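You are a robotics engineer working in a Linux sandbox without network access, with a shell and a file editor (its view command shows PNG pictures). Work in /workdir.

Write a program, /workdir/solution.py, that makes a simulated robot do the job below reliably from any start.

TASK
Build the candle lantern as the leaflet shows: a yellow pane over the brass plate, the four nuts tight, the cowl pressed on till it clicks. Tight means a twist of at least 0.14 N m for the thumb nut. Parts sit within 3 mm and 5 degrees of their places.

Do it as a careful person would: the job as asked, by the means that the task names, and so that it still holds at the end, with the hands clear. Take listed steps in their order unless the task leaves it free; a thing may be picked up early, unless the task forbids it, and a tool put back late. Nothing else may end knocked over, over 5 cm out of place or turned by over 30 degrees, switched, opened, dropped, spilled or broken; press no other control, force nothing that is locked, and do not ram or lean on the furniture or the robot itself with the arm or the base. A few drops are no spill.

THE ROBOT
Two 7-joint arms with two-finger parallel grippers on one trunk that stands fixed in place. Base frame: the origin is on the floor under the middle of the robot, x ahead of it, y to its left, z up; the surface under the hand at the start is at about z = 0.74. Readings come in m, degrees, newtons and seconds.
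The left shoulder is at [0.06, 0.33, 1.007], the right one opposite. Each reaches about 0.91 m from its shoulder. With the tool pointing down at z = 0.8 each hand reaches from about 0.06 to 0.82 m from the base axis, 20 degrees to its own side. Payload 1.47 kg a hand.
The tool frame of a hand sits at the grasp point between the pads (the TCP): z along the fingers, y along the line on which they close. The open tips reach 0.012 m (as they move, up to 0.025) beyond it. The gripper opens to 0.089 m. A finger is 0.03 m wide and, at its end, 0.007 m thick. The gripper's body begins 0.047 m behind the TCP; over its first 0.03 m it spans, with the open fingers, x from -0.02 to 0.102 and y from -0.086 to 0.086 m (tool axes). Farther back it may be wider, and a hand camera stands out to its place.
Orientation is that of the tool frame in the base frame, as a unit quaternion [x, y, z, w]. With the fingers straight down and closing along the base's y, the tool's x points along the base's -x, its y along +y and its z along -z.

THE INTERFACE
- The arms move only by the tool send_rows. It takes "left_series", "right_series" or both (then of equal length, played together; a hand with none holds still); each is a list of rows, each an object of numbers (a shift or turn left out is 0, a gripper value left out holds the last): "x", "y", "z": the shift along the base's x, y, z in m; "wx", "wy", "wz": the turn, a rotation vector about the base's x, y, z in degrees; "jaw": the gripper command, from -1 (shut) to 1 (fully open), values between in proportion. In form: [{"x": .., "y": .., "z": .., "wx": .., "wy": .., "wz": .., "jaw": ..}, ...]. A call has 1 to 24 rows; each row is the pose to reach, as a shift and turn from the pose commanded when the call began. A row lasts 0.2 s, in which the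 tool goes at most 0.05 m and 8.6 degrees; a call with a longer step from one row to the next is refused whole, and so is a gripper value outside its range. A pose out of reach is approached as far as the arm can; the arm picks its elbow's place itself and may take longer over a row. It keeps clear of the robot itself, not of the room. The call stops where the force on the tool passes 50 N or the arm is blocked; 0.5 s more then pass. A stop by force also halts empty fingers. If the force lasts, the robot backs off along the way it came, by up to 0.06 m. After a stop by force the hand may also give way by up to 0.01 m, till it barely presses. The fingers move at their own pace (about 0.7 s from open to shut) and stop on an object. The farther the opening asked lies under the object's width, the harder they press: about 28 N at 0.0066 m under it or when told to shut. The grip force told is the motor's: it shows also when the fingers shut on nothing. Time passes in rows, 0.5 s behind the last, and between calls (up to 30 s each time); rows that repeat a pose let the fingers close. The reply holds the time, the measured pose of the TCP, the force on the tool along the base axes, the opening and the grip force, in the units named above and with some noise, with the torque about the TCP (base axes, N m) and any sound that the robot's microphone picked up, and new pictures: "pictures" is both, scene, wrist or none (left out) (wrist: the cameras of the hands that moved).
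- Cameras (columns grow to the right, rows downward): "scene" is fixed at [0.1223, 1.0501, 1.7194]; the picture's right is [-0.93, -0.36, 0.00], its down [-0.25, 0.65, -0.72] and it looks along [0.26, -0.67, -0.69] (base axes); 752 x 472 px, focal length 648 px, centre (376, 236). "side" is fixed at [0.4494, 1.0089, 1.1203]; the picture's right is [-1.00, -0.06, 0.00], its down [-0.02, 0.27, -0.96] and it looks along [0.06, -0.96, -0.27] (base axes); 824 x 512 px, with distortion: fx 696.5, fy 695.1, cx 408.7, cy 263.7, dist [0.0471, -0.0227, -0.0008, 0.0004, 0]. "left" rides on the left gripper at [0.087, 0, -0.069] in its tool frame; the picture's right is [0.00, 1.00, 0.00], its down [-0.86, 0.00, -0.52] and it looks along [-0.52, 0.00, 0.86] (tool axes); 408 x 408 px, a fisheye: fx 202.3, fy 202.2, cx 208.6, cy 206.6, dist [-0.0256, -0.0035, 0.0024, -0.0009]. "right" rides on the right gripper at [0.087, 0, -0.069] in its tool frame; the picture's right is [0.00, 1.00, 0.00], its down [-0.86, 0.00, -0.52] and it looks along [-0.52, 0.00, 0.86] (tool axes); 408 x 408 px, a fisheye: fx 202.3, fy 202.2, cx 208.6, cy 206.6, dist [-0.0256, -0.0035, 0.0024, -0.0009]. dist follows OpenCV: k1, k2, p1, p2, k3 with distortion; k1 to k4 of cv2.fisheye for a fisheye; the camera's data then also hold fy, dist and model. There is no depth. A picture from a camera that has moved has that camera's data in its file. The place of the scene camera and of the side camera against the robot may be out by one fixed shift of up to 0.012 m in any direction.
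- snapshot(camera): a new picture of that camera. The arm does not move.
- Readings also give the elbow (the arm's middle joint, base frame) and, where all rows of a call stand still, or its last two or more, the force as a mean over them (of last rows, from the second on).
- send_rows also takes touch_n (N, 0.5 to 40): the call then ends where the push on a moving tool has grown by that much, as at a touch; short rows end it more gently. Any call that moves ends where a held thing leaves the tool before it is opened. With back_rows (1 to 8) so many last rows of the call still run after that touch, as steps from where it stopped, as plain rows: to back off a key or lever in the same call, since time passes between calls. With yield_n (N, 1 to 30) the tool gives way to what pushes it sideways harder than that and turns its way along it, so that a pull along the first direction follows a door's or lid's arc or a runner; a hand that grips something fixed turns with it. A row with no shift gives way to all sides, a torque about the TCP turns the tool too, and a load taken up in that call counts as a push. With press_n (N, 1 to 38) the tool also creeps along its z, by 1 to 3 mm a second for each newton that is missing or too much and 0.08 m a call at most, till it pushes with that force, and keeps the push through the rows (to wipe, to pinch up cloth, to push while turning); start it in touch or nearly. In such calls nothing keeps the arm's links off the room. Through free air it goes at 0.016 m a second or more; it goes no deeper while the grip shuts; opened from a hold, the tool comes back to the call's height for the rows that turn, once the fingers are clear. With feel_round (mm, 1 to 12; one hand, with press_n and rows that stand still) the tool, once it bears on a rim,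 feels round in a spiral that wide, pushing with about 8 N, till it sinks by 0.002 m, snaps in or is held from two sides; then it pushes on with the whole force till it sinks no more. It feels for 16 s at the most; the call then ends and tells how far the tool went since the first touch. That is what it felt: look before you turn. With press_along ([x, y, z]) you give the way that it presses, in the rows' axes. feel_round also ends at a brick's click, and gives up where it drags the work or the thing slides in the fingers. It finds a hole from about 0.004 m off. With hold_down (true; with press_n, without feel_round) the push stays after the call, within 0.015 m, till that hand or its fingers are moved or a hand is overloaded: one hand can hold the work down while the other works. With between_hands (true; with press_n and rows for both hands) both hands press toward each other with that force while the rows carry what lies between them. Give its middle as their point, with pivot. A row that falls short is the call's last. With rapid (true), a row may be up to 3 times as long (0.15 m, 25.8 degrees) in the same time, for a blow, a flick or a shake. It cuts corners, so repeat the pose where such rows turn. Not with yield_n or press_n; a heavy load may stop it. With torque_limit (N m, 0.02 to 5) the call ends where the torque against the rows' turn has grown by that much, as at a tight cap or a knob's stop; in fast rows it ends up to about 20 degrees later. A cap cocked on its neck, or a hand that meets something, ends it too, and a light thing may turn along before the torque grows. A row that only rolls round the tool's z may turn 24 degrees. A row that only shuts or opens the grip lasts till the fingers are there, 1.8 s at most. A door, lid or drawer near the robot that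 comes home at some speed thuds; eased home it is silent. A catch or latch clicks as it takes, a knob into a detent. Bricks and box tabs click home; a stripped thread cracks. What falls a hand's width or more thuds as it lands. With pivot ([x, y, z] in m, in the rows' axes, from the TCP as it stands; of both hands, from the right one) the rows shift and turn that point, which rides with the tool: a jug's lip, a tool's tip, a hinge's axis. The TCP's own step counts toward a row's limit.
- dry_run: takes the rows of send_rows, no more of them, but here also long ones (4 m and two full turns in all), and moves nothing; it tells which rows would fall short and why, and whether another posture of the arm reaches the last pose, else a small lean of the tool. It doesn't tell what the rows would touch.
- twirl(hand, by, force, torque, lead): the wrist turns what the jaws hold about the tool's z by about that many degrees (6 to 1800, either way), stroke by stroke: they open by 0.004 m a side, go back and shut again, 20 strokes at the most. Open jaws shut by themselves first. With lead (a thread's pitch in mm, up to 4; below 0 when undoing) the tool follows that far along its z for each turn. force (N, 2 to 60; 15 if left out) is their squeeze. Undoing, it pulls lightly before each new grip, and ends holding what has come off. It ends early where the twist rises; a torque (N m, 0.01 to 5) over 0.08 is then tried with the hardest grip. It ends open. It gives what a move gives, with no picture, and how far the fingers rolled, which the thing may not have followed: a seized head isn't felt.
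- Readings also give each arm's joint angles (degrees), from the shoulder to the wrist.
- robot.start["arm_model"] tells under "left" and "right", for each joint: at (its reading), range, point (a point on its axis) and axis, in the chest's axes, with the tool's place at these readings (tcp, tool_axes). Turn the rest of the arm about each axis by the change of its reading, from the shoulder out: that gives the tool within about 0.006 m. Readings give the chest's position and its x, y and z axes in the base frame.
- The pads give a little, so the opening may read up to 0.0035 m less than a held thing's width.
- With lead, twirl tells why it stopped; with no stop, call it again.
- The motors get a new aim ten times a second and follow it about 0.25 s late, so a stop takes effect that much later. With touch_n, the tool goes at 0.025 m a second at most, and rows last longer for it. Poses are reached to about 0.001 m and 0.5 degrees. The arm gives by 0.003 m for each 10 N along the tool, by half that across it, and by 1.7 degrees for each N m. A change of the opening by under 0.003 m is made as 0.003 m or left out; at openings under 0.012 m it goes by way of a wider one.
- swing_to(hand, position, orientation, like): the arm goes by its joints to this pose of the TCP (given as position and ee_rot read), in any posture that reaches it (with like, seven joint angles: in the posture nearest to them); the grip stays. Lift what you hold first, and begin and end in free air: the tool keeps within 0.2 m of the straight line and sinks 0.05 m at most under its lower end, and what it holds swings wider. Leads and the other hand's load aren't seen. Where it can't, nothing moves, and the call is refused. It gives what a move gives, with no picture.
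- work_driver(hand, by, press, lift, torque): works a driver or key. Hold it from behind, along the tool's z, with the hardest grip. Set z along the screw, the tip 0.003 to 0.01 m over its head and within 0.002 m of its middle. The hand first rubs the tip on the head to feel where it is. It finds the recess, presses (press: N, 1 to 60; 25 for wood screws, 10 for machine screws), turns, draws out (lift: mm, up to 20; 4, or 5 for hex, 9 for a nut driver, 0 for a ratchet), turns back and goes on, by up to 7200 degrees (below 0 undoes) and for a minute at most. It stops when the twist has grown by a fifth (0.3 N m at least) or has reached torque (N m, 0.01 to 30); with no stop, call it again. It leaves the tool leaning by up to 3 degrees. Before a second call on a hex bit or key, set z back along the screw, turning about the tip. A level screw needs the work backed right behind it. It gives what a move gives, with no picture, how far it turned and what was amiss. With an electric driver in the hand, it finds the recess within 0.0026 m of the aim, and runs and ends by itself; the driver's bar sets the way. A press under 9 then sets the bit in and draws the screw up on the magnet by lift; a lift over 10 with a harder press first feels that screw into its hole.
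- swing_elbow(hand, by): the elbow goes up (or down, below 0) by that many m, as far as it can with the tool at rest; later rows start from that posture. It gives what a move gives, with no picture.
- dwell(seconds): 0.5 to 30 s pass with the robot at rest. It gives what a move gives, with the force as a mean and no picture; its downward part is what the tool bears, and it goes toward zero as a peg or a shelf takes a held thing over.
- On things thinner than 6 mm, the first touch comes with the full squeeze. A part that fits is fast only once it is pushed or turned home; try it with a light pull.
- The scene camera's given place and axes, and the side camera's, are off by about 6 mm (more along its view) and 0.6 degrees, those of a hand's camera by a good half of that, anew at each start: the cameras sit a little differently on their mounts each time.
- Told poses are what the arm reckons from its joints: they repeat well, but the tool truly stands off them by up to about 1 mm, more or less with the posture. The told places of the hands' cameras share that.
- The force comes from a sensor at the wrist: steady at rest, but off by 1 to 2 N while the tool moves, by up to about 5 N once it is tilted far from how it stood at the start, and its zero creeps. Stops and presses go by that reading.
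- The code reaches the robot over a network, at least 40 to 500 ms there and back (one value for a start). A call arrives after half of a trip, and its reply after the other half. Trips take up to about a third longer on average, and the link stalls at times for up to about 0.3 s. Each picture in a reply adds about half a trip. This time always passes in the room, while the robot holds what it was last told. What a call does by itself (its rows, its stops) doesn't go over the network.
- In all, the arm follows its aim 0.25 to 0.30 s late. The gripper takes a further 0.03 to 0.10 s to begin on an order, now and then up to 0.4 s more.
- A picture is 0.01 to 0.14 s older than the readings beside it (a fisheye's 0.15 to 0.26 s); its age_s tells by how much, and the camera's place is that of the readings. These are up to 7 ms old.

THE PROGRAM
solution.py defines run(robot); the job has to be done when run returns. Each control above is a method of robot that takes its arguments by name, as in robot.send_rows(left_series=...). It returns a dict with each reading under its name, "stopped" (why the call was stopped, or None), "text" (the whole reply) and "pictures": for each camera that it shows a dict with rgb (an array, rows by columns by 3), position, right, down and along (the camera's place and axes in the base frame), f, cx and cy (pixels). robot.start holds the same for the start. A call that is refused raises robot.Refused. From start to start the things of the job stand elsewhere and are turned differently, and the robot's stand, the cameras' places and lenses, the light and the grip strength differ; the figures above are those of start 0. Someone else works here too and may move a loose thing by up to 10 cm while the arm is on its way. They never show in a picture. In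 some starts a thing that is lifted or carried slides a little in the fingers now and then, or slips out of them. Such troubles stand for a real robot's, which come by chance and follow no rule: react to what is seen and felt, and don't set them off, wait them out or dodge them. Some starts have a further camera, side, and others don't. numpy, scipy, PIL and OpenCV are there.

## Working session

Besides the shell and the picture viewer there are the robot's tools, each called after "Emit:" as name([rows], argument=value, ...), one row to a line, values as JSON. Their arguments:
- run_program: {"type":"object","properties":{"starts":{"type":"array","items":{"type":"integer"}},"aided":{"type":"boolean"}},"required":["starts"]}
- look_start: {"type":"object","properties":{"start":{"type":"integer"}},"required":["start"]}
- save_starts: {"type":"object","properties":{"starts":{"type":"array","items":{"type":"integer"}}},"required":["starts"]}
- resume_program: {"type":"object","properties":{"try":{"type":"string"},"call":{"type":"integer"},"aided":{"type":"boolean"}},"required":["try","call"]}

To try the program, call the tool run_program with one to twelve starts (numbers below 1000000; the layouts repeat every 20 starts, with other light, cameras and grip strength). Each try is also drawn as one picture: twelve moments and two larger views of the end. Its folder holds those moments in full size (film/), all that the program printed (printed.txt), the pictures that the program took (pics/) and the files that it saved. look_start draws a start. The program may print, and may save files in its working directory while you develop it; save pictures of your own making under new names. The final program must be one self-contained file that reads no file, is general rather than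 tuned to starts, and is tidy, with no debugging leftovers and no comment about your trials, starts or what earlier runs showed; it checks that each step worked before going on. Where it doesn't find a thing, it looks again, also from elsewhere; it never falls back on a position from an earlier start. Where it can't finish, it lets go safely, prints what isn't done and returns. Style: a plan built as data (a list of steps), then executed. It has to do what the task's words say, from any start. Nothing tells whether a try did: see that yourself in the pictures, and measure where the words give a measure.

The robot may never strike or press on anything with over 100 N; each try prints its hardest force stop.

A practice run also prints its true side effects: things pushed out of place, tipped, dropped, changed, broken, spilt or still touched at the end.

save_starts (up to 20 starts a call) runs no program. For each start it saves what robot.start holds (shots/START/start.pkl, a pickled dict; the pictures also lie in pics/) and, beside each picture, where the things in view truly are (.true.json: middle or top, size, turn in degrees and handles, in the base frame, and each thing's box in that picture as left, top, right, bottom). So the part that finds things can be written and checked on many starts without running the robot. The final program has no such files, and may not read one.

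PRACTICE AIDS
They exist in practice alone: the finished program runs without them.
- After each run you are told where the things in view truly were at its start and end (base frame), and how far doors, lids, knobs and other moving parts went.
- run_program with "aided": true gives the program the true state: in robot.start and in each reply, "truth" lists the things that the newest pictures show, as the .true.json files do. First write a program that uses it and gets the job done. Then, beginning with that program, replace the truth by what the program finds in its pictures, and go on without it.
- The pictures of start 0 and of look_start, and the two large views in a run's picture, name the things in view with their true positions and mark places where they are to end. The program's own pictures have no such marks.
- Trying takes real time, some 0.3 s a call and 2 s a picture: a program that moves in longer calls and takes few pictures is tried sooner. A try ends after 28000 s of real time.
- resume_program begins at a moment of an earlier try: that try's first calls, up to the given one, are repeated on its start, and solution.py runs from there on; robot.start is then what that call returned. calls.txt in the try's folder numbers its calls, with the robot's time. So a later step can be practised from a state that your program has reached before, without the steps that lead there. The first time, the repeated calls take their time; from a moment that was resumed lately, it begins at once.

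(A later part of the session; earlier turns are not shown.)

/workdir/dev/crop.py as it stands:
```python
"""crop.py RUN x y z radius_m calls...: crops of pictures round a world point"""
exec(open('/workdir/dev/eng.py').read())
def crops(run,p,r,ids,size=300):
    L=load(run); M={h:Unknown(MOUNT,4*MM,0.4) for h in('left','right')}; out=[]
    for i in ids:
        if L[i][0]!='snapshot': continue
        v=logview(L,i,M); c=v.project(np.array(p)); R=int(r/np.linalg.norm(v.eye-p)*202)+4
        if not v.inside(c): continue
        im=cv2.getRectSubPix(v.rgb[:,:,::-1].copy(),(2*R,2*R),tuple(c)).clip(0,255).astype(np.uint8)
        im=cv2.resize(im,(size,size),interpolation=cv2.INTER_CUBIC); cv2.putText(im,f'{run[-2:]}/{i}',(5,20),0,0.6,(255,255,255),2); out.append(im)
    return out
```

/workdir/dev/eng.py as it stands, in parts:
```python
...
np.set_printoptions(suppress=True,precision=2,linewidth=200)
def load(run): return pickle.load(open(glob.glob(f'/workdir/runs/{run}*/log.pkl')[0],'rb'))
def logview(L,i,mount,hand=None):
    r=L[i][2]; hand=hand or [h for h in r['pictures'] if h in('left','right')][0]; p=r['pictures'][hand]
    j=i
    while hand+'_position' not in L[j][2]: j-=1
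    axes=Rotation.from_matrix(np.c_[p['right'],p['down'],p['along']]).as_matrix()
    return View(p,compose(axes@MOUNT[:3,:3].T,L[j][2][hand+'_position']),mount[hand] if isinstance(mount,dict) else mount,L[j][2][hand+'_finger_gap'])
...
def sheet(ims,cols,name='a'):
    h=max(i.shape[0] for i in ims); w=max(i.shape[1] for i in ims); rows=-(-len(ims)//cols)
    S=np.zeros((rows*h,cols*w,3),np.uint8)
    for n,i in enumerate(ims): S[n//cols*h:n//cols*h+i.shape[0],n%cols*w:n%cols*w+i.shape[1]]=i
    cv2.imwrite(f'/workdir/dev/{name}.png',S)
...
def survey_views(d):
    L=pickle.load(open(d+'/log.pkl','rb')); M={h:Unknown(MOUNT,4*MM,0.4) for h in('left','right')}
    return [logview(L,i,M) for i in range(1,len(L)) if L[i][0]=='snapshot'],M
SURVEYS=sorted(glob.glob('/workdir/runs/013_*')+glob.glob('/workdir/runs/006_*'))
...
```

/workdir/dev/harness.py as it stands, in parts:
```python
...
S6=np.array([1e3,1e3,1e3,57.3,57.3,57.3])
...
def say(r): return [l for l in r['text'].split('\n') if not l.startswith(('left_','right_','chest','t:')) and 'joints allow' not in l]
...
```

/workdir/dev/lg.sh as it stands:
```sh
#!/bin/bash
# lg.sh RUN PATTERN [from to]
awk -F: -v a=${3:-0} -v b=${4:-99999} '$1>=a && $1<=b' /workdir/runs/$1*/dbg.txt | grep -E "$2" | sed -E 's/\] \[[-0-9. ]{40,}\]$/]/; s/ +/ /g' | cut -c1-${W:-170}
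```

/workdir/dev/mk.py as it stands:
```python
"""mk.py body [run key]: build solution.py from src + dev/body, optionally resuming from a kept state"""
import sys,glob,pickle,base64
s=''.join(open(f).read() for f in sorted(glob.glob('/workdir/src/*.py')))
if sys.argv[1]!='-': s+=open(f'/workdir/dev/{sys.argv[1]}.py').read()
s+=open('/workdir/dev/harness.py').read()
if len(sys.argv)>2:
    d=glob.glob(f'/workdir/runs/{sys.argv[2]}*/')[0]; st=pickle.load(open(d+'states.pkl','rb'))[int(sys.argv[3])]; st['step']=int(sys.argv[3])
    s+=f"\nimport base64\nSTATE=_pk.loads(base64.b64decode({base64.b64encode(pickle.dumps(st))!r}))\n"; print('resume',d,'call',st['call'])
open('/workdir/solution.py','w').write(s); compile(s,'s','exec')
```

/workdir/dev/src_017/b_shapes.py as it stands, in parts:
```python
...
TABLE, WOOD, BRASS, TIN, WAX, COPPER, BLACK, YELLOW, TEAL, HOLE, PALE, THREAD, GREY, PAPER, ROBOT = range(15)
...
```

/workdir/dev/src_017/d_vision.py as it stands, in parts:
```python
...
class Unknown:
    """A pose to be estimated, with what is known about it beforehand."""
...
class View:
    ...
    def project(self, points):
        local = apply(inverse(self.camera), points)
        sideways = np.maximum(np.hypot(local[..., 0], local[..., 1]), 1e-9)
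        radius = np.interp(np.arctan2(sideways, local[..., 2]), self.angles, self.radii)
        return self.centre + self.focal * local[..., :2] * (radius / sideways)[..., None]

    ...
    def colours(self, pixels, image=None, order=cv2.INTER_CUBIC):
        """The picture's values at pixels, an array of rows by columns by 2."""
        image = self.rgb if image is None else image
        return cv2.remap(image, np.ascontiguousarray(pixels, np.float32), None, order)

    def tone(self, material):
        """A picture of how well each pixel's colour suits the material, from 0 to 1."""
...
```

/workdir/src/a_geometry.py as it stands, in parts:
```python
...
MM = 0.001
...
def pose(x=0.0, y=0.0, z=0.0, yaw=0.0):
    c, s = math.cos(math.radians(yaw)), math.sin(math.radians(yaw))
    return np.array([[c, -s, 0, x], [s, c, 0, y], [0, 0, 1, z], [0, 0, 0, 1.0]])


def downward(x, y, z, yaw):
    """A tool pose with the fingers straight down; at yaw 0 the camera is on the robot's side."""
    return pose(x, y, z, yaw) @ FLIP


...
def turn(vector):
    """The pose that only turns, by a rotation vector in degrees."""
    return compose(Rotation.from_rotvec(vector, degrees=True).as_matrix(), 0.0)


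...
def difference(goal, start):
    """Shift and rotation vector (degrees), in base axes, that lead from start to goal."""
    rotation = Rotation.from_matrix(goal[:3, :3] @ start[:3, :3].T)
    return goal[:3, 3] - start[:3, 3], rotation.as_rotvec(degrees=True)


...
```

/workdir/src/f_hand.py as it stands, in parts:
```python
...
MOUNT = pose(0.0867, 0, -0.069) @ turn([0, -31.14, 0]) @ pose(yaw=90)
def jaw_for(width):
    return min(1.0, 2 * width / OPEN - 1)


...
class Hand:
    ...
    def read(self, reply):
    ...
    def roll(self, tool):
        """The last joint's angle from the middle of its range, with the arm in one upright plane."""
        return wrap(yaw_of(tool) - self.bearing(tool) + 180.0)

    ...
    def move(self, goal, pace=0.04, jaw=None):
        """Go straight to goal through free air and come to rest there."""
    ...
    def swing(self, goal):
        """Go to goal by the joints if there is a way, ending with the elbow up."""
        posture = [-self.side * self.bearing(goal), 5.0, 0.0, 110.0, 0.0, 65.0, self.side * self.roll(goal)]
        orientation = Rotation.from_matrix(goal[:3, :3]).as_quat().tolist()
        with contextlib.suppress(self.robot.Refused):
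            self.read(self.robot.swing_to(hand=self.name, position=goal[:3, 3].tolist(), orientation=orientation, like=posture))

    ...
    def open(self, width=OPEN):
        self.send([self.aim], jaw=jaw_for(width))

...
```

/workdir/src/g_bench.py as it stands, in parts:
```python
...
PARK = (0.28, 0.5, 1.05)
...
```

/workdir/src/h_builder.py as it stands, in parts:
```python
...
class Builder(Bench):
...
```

View /workdir/dev/a.png

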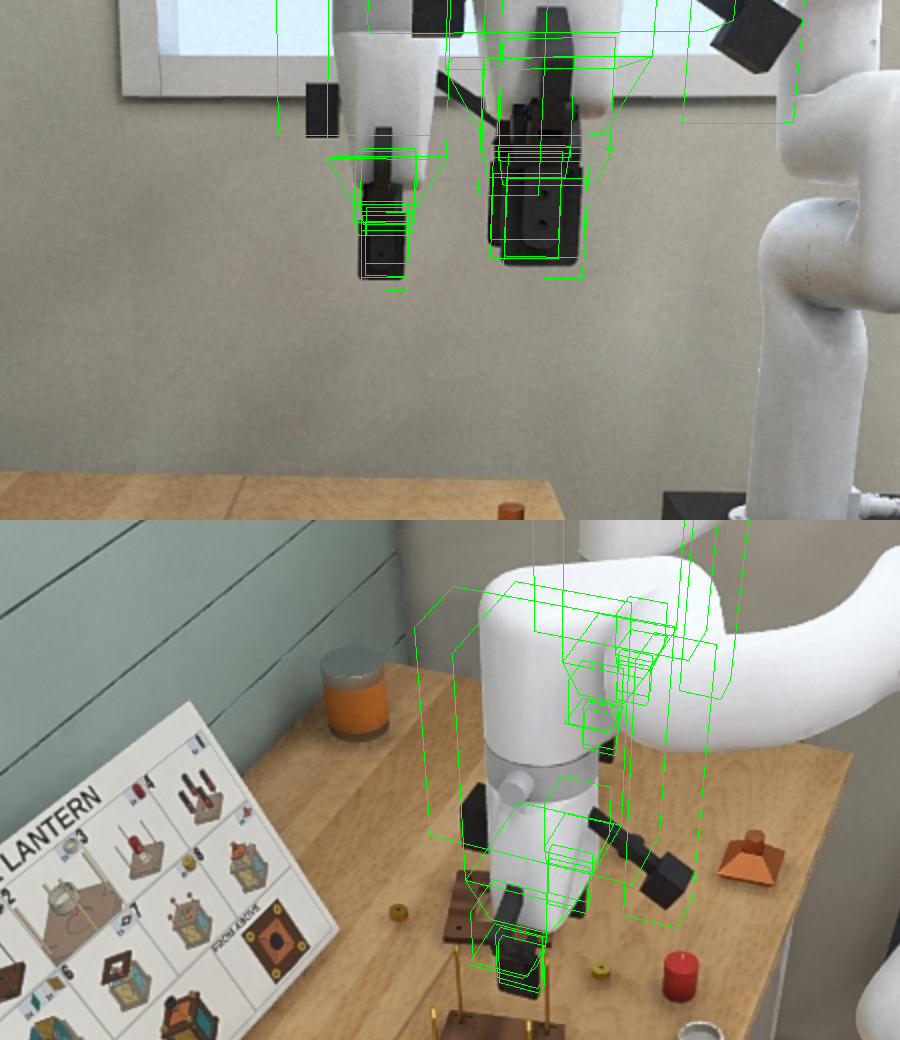

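```bash
cd /workdir && for s in 59 63; do W=200 bash dev/lg.sh 018_start$s "gone|TROUBLE|NOTE seek|recognise .*pane" 30 600; done; grep -h "NOTE seek" runs/017*/dbg.txt | cut -c1-60; python - <<'EOF'
exec(open('/workdir/dev/crop.py').read())
ims=crops('018_start62',(0.512,0.35,0.76),0.085,range(450,462),400)[:3]+crops('018_start62',(0.30,0.40,0.75),0.11,range(450,520),400)[:3]
sheet(ims,3)
EOF
```

```text
280: TROUBLE Moved the yellow pane is not where it was
290: NOTE seek [yellow pane [552.82 254.79 747.78] yaw 54.61 n [-0.02 0.03] sup 0.88/339] [yellow pane [466.38 315.62 748.12] yaw 54.13 n [ 0.08 -0.03] sup 0.85/269] []
32: TROUBLE Moved the dish is not where it was
42: gone [dish [368.78 -43.67 739.8 ] yaw -0.50 n [ 0.01 -0. ] sup 0.03/251]
42: NOTE seek [dish [439.11 -35.94 740.02] yaw -0.50 n [ 0. -0.01] sup 0.71/261] []
222: TROUBLE Moved the yellow pane is not where it was
230: NOTE seek [yellow pane [584.59 196.99 747.9 ] yaw 78.42 n [0.05 0.02] sup 0.95/310] []
796: NOTE seek [hood [ 492.06 -136.43  740.36] yaw -40.96 n 
191: NOTE seek [yellow pane [567.98 242.94 747.89] yaw -68.2
205: NOTE seek [yellow pane [568.22 242.76 747.95] yaw -68.0
360: NOTE seek [nut [ 408.54 -302.74  740.23] yaw -0.50 n [ 
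306: NOTE seek [nut [ 478.27 -366.19  740.26] yaw -0.50 n [-
519: NOTE seek [nut [431.3  198.99 740.02] yaw -0.50 n [ 0.0
539: NOTE seek [nut [431.3  198.98 740.11] yaw -0.50 n [0.01
541: NOTE seek [yellow pane [629.55 359.02 747.78] yaw 84.06
755: NOTE seek ['yellow pane']
782: NOTE seek ['yellow pane']
809: NOTE seek ['yellow pane']
836: NOTE seek ['yellow pane']
863: NOTE seek ['yellow pane']
703: NOTE seek [hood [ 606.75 -253.16  740.55] yaw -43.59 n 
332: NOTE seek [frame [672.01 -43.86 740.16] yaw -20.82 n [-
381: NOTE seek ['frame']
408: NOTE seek ['frame']
435: NOTE seek ['frame']
462: NOTE seek ['frame']
```

View /workdir/dev/a.png

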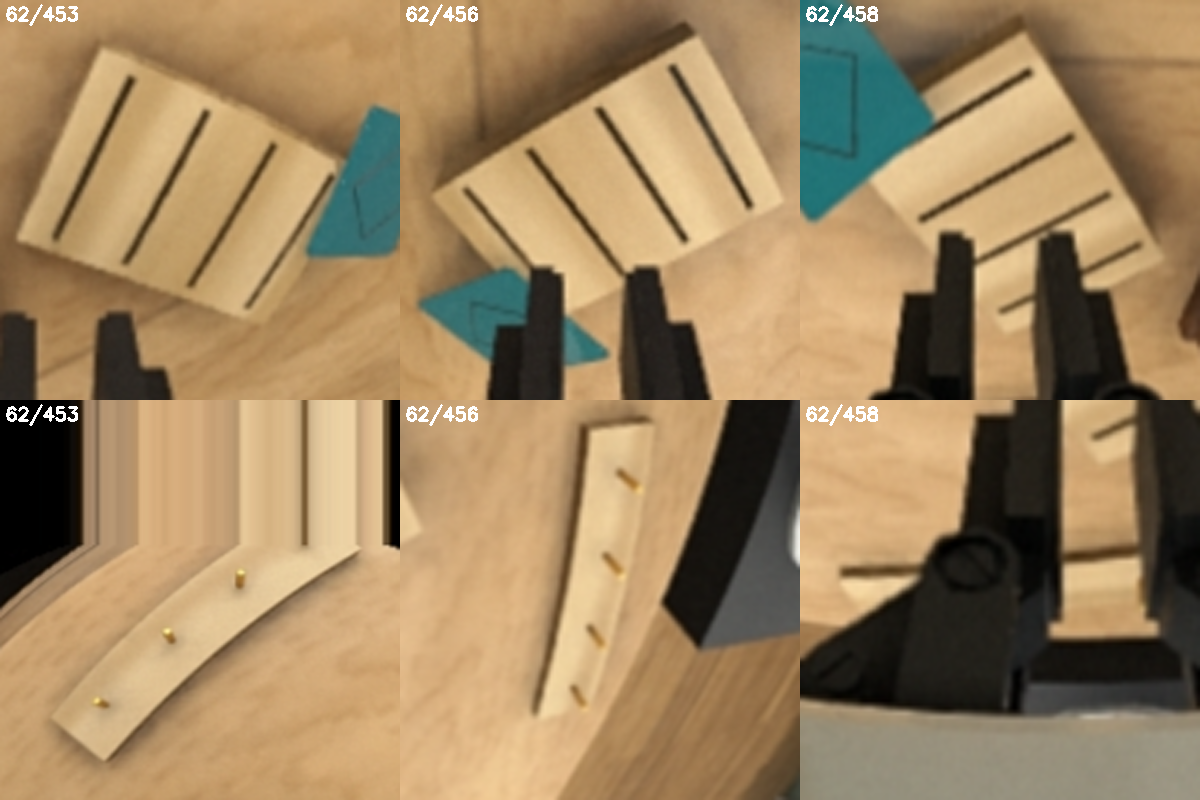

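```bash
cd /workdir && W=150 bash dev/lg.sh 018_start61 "lowered|settled" 233 337 | cut -c1-110 | grep lowered | head -30; python - <<'EOF'
exec(open('/workdir/dev/eng.py').read())
L=load('018_start61')
ids=[i for i in range(219,400) if L[i][0]=='snapshot']; print(ids)
def c(i):
    im=np.asarray(list(L[i][2]['pictures'].values())[0]['rgb'])[130:330,185:235,::-1]
    im=cv2.resize(im,None,fx=4,fy=4,interpolation=cv2.INTER_CUBIC); cv2.putText(im,str(i),(5,20),0,0.6,(255,255,255),2); return im
sheet([c(i) for i in (230,233,284,332,361,364)],6)
EOF
```

```text
238: lowered, short 87.2 [ 0. -0.1 1. ] [ 0.03 -0.05 0.03] True
244: lowered, short 87.4 [0.2 0.2 1.2] [-0.01 -0.03 0.03] True
248: lowered, short 92 [-0.1 0.2 0.5] [-0.02 0.01 0.02] True
253: lowered, short 88.9 [-0.5 -0.4 0. ] [ 0.09 -0.06 0.02] True
260: lowered, short 92 [ 0.1 -0.3 0.7] [0.01 0.01 0.02] True
267: lowered, short 92.3 [ 0.1 -0.2 1.1] [-0.05 -0.04 0.03] True
272: lowered, short 91.9 [0.2 0.3 0.7] [-0.04 0.05 0.01] True
276: lowered, short 96.9 [0.2 0.1 0.9] [0. 0.02 0.02] True
282: lowered, short 97.2 [ 0.3 -0.2 1. ] [0.04 0.05 0.02] True
288: lowered, short 80 [0.1 0. 1.3] [ 0. -0.03 0.03] True
291: lowered, short 79.8 [0.2 0.3 0.6] [-0.04 0.01 0.03] True
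298: lowered, short 80.1 [0.1 0.1 0.8] [0. 0.02 0.02] True
305: lowered, short 80 [0.6 0.4 0.8] [-0.06 0.06 0.03] True
310: lowered, short 80 [0.6 0.3 1. ] [-0.05 0.05 0.03] True
315: lowered, short 80.1 [0.3 0.3 1. ] [-0.01 0.01 0.03] True
320: lowered, short 80.1 [0.3 0. 1. ] [0.01 0.06 0.02] True
326: lowered, short 79.9 [ 0.3 -0.1 1.3] [0.02 0.04 0.03] True
330: lowered, short 80.1 [0.4 0.1 1.4] [0.02 0.03 0.04] True
335: lowered, short 75.74 [ 0.2 -0.3 0.5] [0.06 0.01 0.02] True
337: lowered, short -7.065 [0.4 0.4 0.5] [-0.02 0.08 0.03] True
[220, 223, 230, 233, 284, 332, 341, 343, 345, 347, 349, 351, 354, 361, 364, 372, 374, 377, 384, 387, 398]
```

View /workdir/dev/a.png

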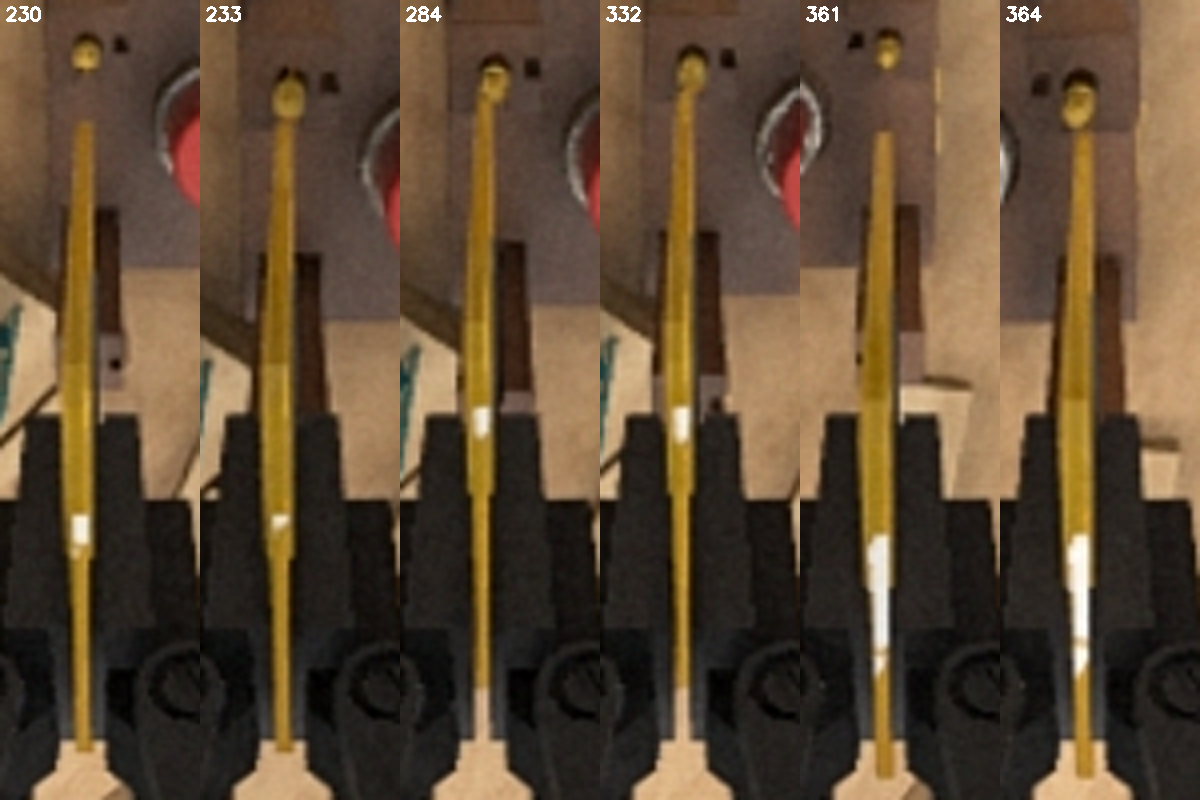

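```bash
cd /workdir && W=150 bash dev/lg.sh 018_start61 "lantern|confirm|felt|pocket|grooves" 120 366; python - <<'EOF'
exec(open('/workdir/dev/crop.py').read())
ims=crops('018_start61',(0.595,0.09,0.82),0.095,[194,218,230,233,341,343],440)
sheet(ims,3)
EOF
```

```text
122: lantern [base [596.44 90.18 740.19] yaw 116.36 n [-0.05 -0.02] sup 0.77/774] 0.79
122: confirm [candle [597.07 90.75 755.93] yaw 26.37 n [-0.05 -0.02] sup 0.98/43] 0.97 [ 0.83 0.23 -0.26 -0. 0. 0.01]
128: grooves [ 8.02 2.63 -1.52 3.86]
135: lantern [base [595.7 90.23 740.2 ] yaw 116.34 n [-0.06 0.01] sup 0.84/566] 0.83
138: lantern [base [595.96 90.25 740.34] yaw 116.43 n [-0.04 -0.01] sup 0.77/1179] 0.79
141: felt []
146: lantern [base [596.01 89.74 740.15] yaw 116.36 n [-0.03 -0.01] sup 0.81/652] 0.83
146: confirm [post [534.6 110.61 753.06] yaw -63.68 n [-0.08 0.02] sup 0.95/66] 0.91 [ 0.04 0.25 -0.07 0.04 -0.05 -0.05]
151: grooves [ 6.62 2.73 -1.79 2.1 ]
158: lantern [base [596.29 89.67 739.96] yaw 116.47 n [-0.02 -0.04] sup 0.80/442] 0.81
161: lantern [base [596.4 89.96 739.88] yaw 116.38 n [-0.08 0.01] sup 0.84/862] 0.84
169: lantern [base [596. 89.34 739.97] yaw 116.72 n [-0.01 0.01] sup 0.85/409] 0.86
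169: confirm [post [575.59 27.53 752.99] yaw 26.66 n [-0.08 -0.02] sup 0.75/20] 0.94 [-0.02 -0.04 0.01 -0. -0.07 -0.06]
174: grooves [ 6.33 1.83 -2.45 2.04]
181: lantern [base [595.92 89.65 739.93] yaw 117.03 n [ 0.04 -0.03] sup 0.81/368] 0.83
184: lantern [base [595.95 89.6 740.13] yaw 116.98 n [ 0.03 -0.02] sup 0.78/695] 0.8
189: felt ['the left tool went since the first touch: [-0.0029, -0.0002, -0.003]']
194: lantern [base [593.54 89.88 740.2 ] yaw 116.76 n [ 0.01 -0.07] sup 0.91/313] 0.92
194: confirm [post [655.1 69.71 752.94] yaw 117.87 n [ 0. -0.06] sup 1.00/44] 0.85 [ 0.29 0.11 -0.22 0. 0.01 1.11]
199: grooves [ 8.62 3.61 -1.74 3.27]
206: lantern [base [594.27 89.17 740.35] yaw 116.78 n [-0.13 0.02] sup 0.78/348] 0.84
209: lantern [base [594.07 89.35 740.43] yaw 116.87 n [-0.16 0.05] sup 0.78/672] 0.85
211: felt []
213: felt ['the left tool went since the first touch: [0.0006, 0.0024, -0.0031]']
218: lantern [base [593.98 90.35 740.29] yaw 116.18 n [0.02 0.04] sup 0.85/312] 0.88
218: confirm [post [614.92 152.16 753.09] yaw -153.81 n [-0.01 0.21] sup 0.63/70] 0.86 [-0.07 -0.22 -0.15 0.16 -0.05 0. ]
230: lantern [base [594.6 90.37 740.04] yaw 116.12 n [ 0.02 -0. ] sup 0.90/239] 0.91
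233: lantern [base [594.61 90.32 740.15] yaw 116.10 n [-0.07 -0.04] sup 0.88/516] 0.91
284: lantern [base [594.5 90.2 740.01] yaw 115.99 n [-0.04 0. ] sup 0.88/272] 0.92
332: lantern [base [595.21 89.75 740.39] yaw 115.63 n [-0.04 0.01] sup 0.87/276] 0.88
336: felt ['the left tool went since the first touch: [-0.0015, -0.0036, -0.0799]']
349: lantern [base [600.03 90.37 740.61] yaw 107.35 n [-0.06 0. ] sup 0.87/836] 0.79
349: confirm [yellow pane [643.27 105.44 756.26] yaw -72.54 n [-0.07 0.01] sup 0.41/217] 0.65 [-1.48 -0.22 -0.4 0.01 -0.01 0.1 ]
361: lantern [base [599.94 89.77 740.19] yaw 107.40 n [-0.11 -0. ] sup 0.92/228] 0.8
364: lantern [base [600.18 89.88 740.2 ] yaw 107.39 n [-0.11 0.03] sup 0.91/500] 0.8
```

View /workdir/dev/a.png

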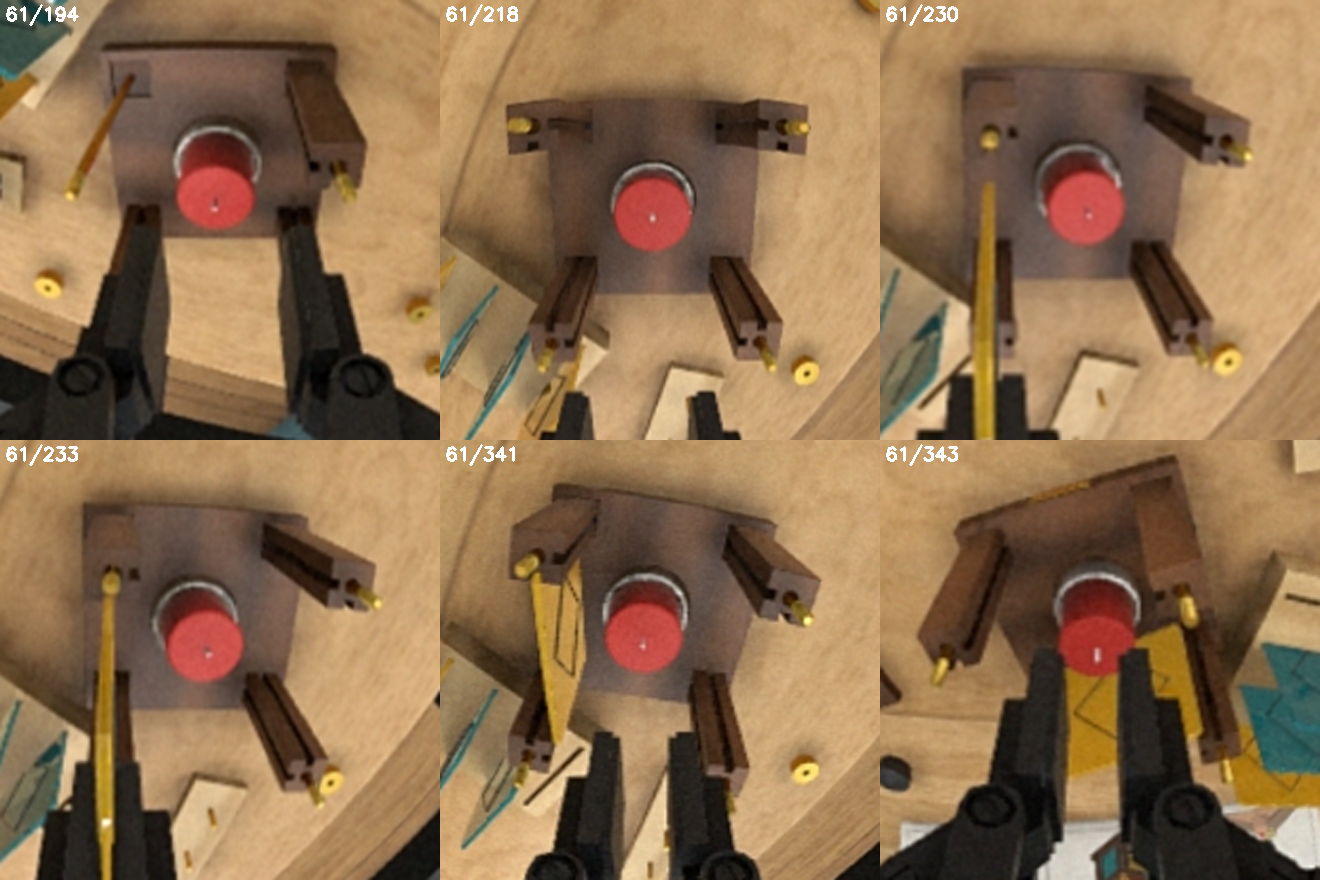

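```bash
cd /workdir && cat > dev/x1.py <<'EOF'

def run(robot):
    b=Builder(robot); L,R=b.hands
    for hand in (R,L): hand.swing(downward(0.36, hand.side * 0.44, PARK[2], 180))
    def at(hand,C,lean,yaw,back):
        return pose(*C)@turn([-hand.side*lean,0,0])@downward(0,0,0,yaw)@pose(z=-0.025-back)
    def go(hand,T,tag,jaw=None):
        try: hand.move(T,jaw=jaw)
        except Trouble as e: print(tag,'FAIL',e,say(hand.reply))
        print(tag,hand.name,(np.r_[difference(T,hand.tool)]*S6/[1,1,1,57.3,57.3,57.3]).round(1),np.round(hand.joints),hand.elbow,'roll',round(hand.roll(T)),round(hand.wrist))
    for C in ((0.42,0.0,0.98),(0.38,-0.12,0.95)):
      for lean,yl,yr in ((45,-90,90),(45,-90,180),(90,90,-90)):
        for h,y in ((L,yl),(R,yr)): go(h,downward(C[0],C[1]+h.side*0.2,1.05,y),'up',jaw_for(0.022))
        for h,y in ((L,yl),(R,yr)): go(h,at(h,C,lean,y,0.06),'near')
        go(L,at(L,C,lean,yl,0.016 if lean<90 else 0.001),'in')
        go(R,at(R,C,lean,yr,0.016 if lean<90 else 0.001),'in')
        print(R.force,L.force)
        for c in('scene','left','right'): robot.snapshot(camera=c)
        for h,y in ((L,yl),(R,yr)): h.move(at(h,C,lean,y,0.08))
EOF
python dev/mk.py x1
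```

```text
(no output)
```

Emit:
run_program(starts=[0])

```text
start 0: the program ran to its end; ended at 101 s after 70 calls; force stops 0; side effects: none; picture: runs/019_start0/film.png
truly, at the start (base frame, m): lantern base middle [0.506, 0.211, 0.802], turned -80.0 degrees; candle dish middle [0.318, 0.106, 0.748], turned 151.0 degrees; stub candle middle [0.363, 0.032, 0.762], turned 137.0 degrees; grooved post middle [0.336, 0.442, 0.795], turned -72.0 degrees; yellow pane middle [0.452, 0.389, 0.791], turned -94.0 degrees; grooved post middle [0.352, 0.395, 0.795], turned 108.0 degrees; teal pane middle [0.487, 0.387, 0.791], turned -94.0 degrees; grooved post middle [0.367, 0.347, 0.795], turned 18.0 degrees; yellow pane middle [0.557, 0.382, 0.791], turned -94.0 degrees; grooved post middle [0.383, 0.3, 0.795], turned -72.0 degrees; teal pane middle [0.522, 0.384, 0.791], turned -94.0 degrees; top frame middle [0.596, -0.027, 0.745], turned -164.0 degrees; copper hood middle [0.346, -0.211, 0.765], turned 93.0 degrees; thumb nut middle [0.564, -0.146, 0.747], turned 83.0 degrees; thumb nut middle [0.56, -0.218, 0.747], turned -64.0 degrees; thumb nut middle [0.451, 0.039, 0.747], turned -175.0 degrees
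truly, at the end (base frame, m): lantern base middle [0.506, 0.211, 0.802], turned -80.0 degrees; candle dish middle [0.318, 0.106, 0.748], turned 151.0 degrees; stub candle middle [0.363, 0.032, 0.762], turned 137.0 degrees; grooved post middle [0.336, 0.442, 0.795], turned -72.0 degrees; yellow pane middle [0.452, 0.389, 0.791], turned -94.0 degrees; grooved post middle [0.352, 0.395, 0.795], turned 108.0 degrees; teal pane middle [0.487, 0.387, 0.791], turned -94.0 degrees; grooved post middle [0.367, 0.347, 0.795], turned 18.0 degrees; yellow pane middle [0.557, 0.382, 0.791], turned -94.0 degrees; grooved post middle [0.383, 0.3, 0.795], turned -72.0 degrees; teal pane middle [0.522, 0.384, 0.791], turned -94.0 degrees; top frame middle [0.596, -0.027, 0.745], turned -164.0 degrees; copper hood middle [0.346, -0.211, 0.765], turned 93.0 degrees; thumb nut middle [0.564, -0.146, 0.747], turned 83.0 degrees; thumb nut middle [0.56, -0.218, 0.747], turned -64.0 degrees; thumb nut middle [0.451, 0.039, 0.747], turned -175.0 degrees
5
up right [ 0.3 -0.6 -0.2  0.  -0.2  0.2] [  5. -19.  13. 122.   4.  77. -74.] [ 0.01 -0.32  1.3 ] roll 70 74
near left [ 0.  -0.2  0.3 -0.1 -0.   0.3] [  11.    4.  -11.  144.   90.   91. -148.] [0.13 0.33 1.29] roll -56 -148
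near right [-0.2  0.5  0.2 -0.  -0.   0. ] [  15.    4.  -15.  144.   90.   91. -148.] [ 0.13 -0.33  1.29] roll 56 148
in left [ 0.1  0.1  0.1 -0.1  0.   0.1] [  16.    5.   -6.  143.   99.   85. -148.] [0.14 0.31 1.29] roll -50 -148
in right [ 0.1 -0.7 -0.5 -0.  -0.  -0.2] [  20.    5.  -10.  143.   99.   85. -148.] [ 0.14 -0.31  1.29] roll 50 148
[-0.5  1.7 -1.1] [-1.3  0.4 -0.7]
up FAIL the left hand does not get to [0.38 0.08 1.05] ['left hand out of reach, approached as far as the arm can: row 1 (row 1: joint 3, 5 at its end (1 is at the shoulder); short by 0.003 m and 7.0 degrees)']
up left [ 0.2 -2.4  1.7 -5.4  2.9  4. ] [-132.  -17.  172.   83.  176.  -82.  -54.] [0.16 0.24 1.27] roll 128 -54
up right [-0.1 -0.1 -0.2  0.2 -0.1  0.1] [ 79.  -5. -72. 105. 175. -77. -82.] [ 0.11 -0.35  1.3 ] roll -92 82
near FAIL the left hand does not get to [ 0.38 -0.06  1.01] ['left hand out of reach, approached as far as the arm can: row 1 (row 1: joint 3, 5 at its end (1 is at the shoulder); short by 0.019 m and 7.0 degrees)']
near left [   1.  -135.5  -36.4  -49.2    5.2    2.2] [-132.  -16.  173.   84.  176.  -80.  -53.] [0.15 0.24 1.27] roll 141 -53
near right [-0.3  0.3 -0.2 -0.1  0.1  0.2] [102. -47. -77. 119. 174. -54. -65.] [ 0.15 -0.52  1.21] roll -115 65
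in FAIL the left hand does not get to [ 0.38 -0.09  0.98] ['left hand out of reach, approached as far as the arm can: row 1 (row 1: joint 3, 5 at its end (1 is at the shoulder); short by 0.025 m and 7.0 degrees)']
in left [   1.5 -165.1  -65.8  -48.9    5.8    2. ] [-132.  -16.  173.   84.  176.  -79.  -52.] [0.15 0.24 1.28] roll 143 -52
in right [-0.4  0.  -0.5 -0.   0.1  0. ] [108. -51. -78. 122. 167. -48. -57.] [ 0.18 -0.52  1.2 ] roll -119 57
[-0.4  1.1 -0.6] [0.6 0.1 0.3]
Traceback (most recent call last):
  File "solution.py", line 1848, in run
    try: _run(REC)
         ~~~~^^^^^
  File "solution.py", line 1807, in run
    for h,y in ((L,yl),(R,yr)): h.move(at(h,C,lean,y,0.08))
                                ~~~~~~^^^^^^^^^^^^^^^^^^^^^
  File "solution.py", line 945, in move
    raise OutOfReach(f"the {self.name} hand does not get to {np.round(goal[:3, 3], 3)}")
<run_path>.OutOfReach: the left hand does not get to [ 0.38 -0.05  1.02]

SLID 0 hops 0 calls 70 real 35 cpu 1
```

```bash
cd /workdir && head -12 runs/019_start0/printed.txt | cut -c1-200; ls runs/019_start0/pics; python - <<'EOF'
exec(open('/workdir/dev/eng.py').read())
L=load('019')
ims=[np.asarray(list(l[2]['pictures'].values())[0]['rgb'])[:,:,::-1] for l in L if l[0]=='snapshot']
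sheet([cv2.resize(i,(i.shape[1]*330//i.shape[0],330)) for i in ims[:9]],3)
EOF
```

```text
up left [ 0.2 -0.1  0.1  0.  -0.3  0.2] [-22. -23.  34. 122.  13.  78.  98.] [-0.    0.27  1.29] roll 110 98
up right [-0.1 -1.  -0.1  0.2 -0.  -0.1] [-25. -24.  37. 122.  15.  79.  96.] [-0.   -0.27  1.29] roll -110 -96
near left [-0.1  0.  -0.2 -0.2 -0.1 -0. ] [-10. -20.  26. 133.  59.  66.  79.] [0.01 0.3  1.3 ] roll 127 79
near right [ 0.   0.1 -0.1 -0.1  0.  -0. ] [-13. -20.  28. 133.  60.  67.  78.] [ 0.01 -0.29  1.3 ] roll -127 -78
in left [ 0.7  0.1 -0.2 -0.2 -0.1 -0. ] [ -8. -16.  30. 134.  62.  58.  78.] [0.03 0.3  1.3 ] roll 130 78
in right [ 0.1  0.6 -0.2  0.  -0.1  0. ] [-11. -16.  32. 134.  63.  59.  77.] [ 0.03 -0.29  1.3 ] roll -130 -77
[-0.6  1.  -0.7] [-0.8  0.1  0.1]
up left [-0.5 -0.3 -0.1 -0.2 -0.2 -0.2] [-20. -23.  33. 122.  12.  78.  99.] [0.   0.28 1.29] roll 110 99
up right [ 0.3  0.4 -0.3 -0.1 -0.2  0.2] [ -8. -20.  23. 122.   8.  77.  12.] [ 0.01 -0.3   1.3 ] roll -20 -12
near left [-0.3 -0.2  0.  -0.1 -0.1  0.1] [ -8. -19.  24. 133.  58.  65.  79.] [0.01 0.3  1.3 ] roll 127 79
near right [-0.8 -0.1 -0.4  0.3 -0.  -0.3] [  4. -18.  14. 133.  55.  62.  -9.] [ 0.02 -0.32  1.3 ] roll -37 9
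in left [ 0.2 -0.7 -0.2 -0.1 -0.1  0.1] [ -6. -15.  28. 134.  61.  58.  78.] [0.03 0.3  1.3 ] roll 130 78
000_left.json
000_left.png
000_right.json
000_right.png
000_scene.json
000_scene.png
000_side.json
000_side.png
014_scene.json
014_scene.png
015_left.json
015_left.png
016_right.json
016_right.png
027_scene.json
027_scene.png
028_left.json
028_left.png
029_right.json
029_right.png
042_scene.json
042_scene.png
043_left.json
043_left.png
044_right.json
044_right.png
075_scene.json
075_scene.png
076_left.json
076_left.png
077_right.json
077_right.png
```

View /workdir/dev/a.png

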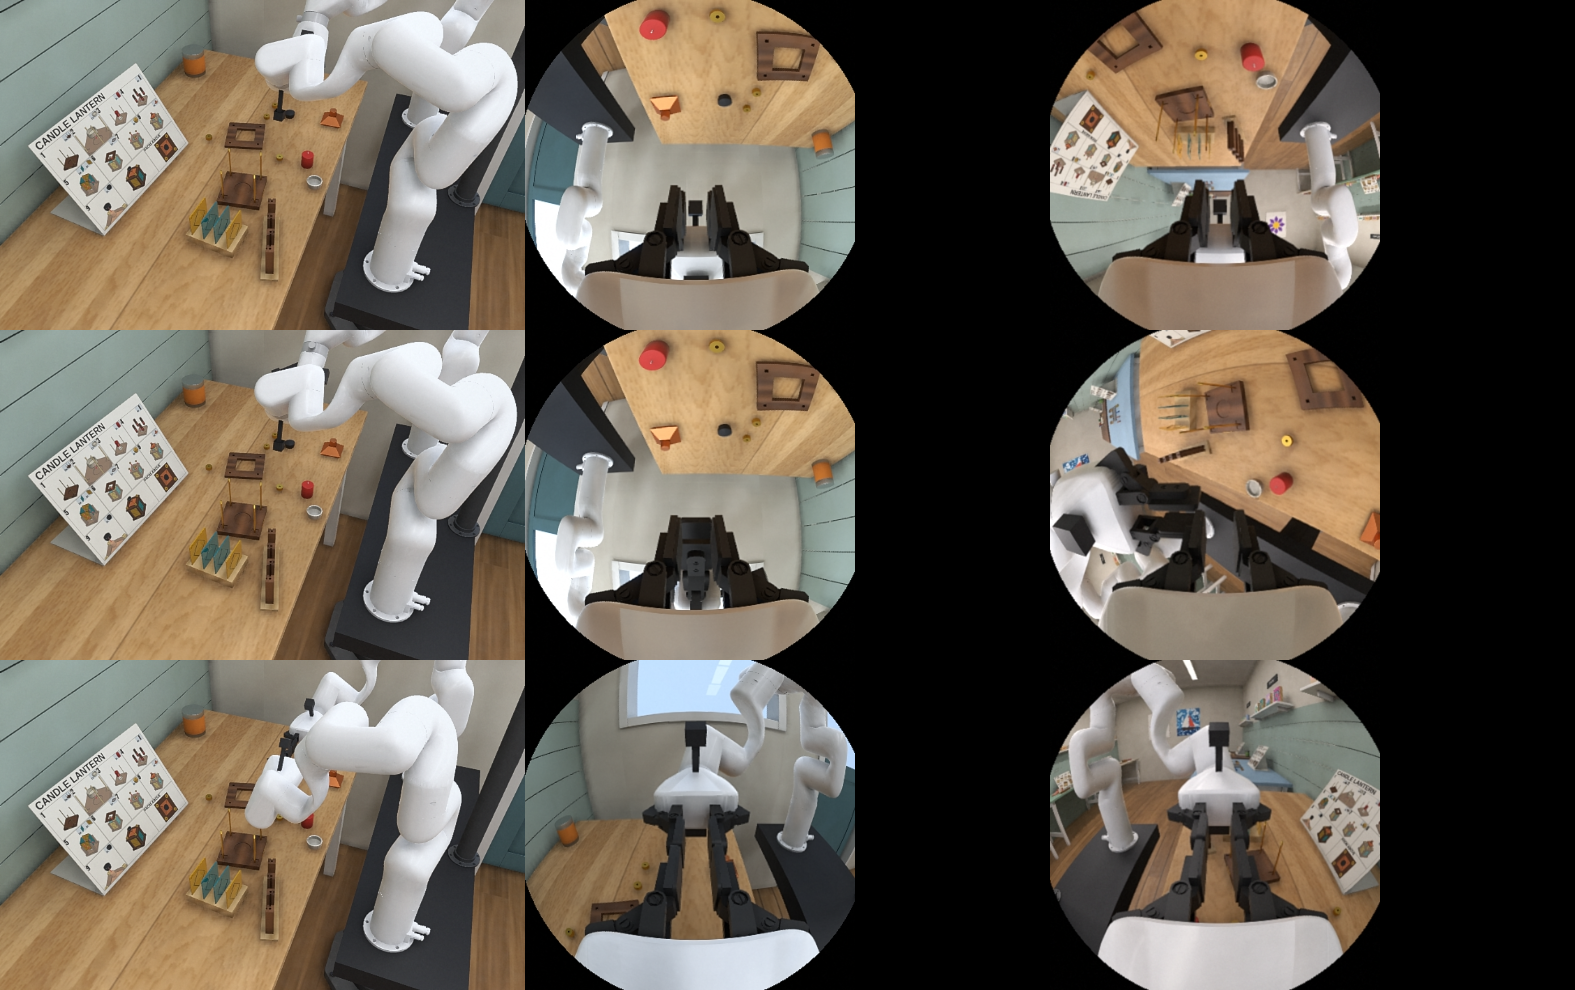

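```bash
cd /workdir && cat > dev/t30.py <<'EOF'
exec(open('/workdir/dev/eng.py').read())
ims=[]
for d in sorted(glob.glob('/workdir/runs/018_*')+glob.glob('/workdir/runs/017_*'))[:24]:
    L=pickle.load(open(d+'/log.pkl','rb')); M={h:Unknown(MOUNT,4*MM,0.4) for h in('left','right')}
    views=[logview(L,i,M) for i in range(1,24) if L[i][0]=='snapshot'][:8]
    cells=np.moveaxis(np.mgrid[0.05:0.95:0.005,-0.8:0.8:0.005],0,-1); pts=np.dstack([cells,np.full(cells.shape[:2],0.74)]); tot=0;w=1e-3; rgb=0
    for v in views:
        px=v.project(pts); wt=v.colours(px,v.clear,cv2.INTER_LINEAR)*(0.3/np.linalg.norm(pts-v.eye,axis=-1))**2
        tot=tot+wt*v.colours(px,v.tone(TABLE),cv2.INTER_LINEAR); w=w+wt; rgb=rgb+wt[...,None]*v.colours(px,None,cv2.INTER_LINEAR)
    e=tot/w; m=ndimage.binary_opening(e>0.75,iterations=2); lab=ndimage.label(m)[0]; m=lab==1+np.bincount(lab.ravel())[1:].argmax()
    im=(rgb/w[...,None])[...,::-1].clip(0,255).astype(np.uint8).copy(); im[m]=im[m]*[1,1,0.6]
    hull=cv2.convexHull(np.argwhere(m)[:,::-1].astype(np.int32).copy()); cv2.polylines(im,[hull],True,(0,0,255),1); cv2.putText(im,d[-2:],(5,170),0,0.5,(255,255,255),1)
    ims.append(im)
sheet(ims,4)
EOF
python dev/t30.py
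```

```text
Traceback (most recent call last):
  File "/workdir/dev/t30.py", line 5, in <module>
    views=[logview(L,i,M) for i in range(1,24) if L[i][0]=='snapshot'][:8]
                                                  ~^^^
IndexError: list index out of range
```

View /workdir/dev/a.png

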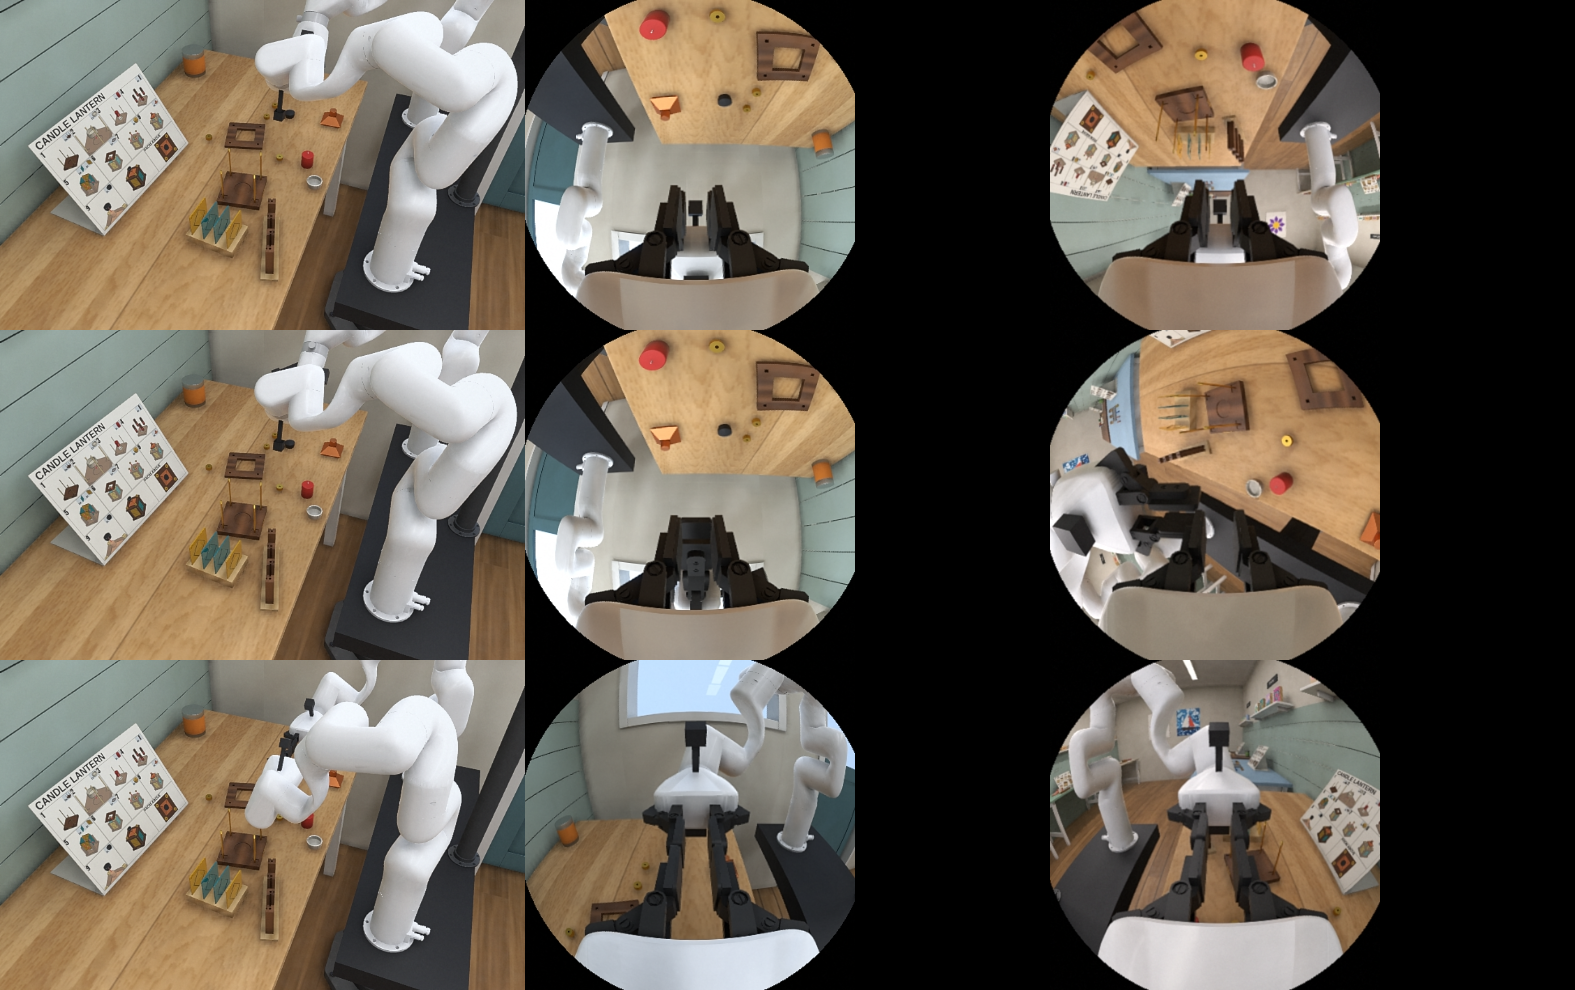

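```bash
cd /workdir && sed -i "s/for d in sorted(glob.glob('\/workdir\/runs\/018_\*')+glob.glob('\/workdir\/runs\/017_\*'))\[:24\]:/for d in {startof(d)%20:d for d in sorted(glob.glob('\/workdir\/runs\/01[78]_*'))}.values():/" dev/t30.py && python dev/t30.py && echo ok
```

```text
ok
```

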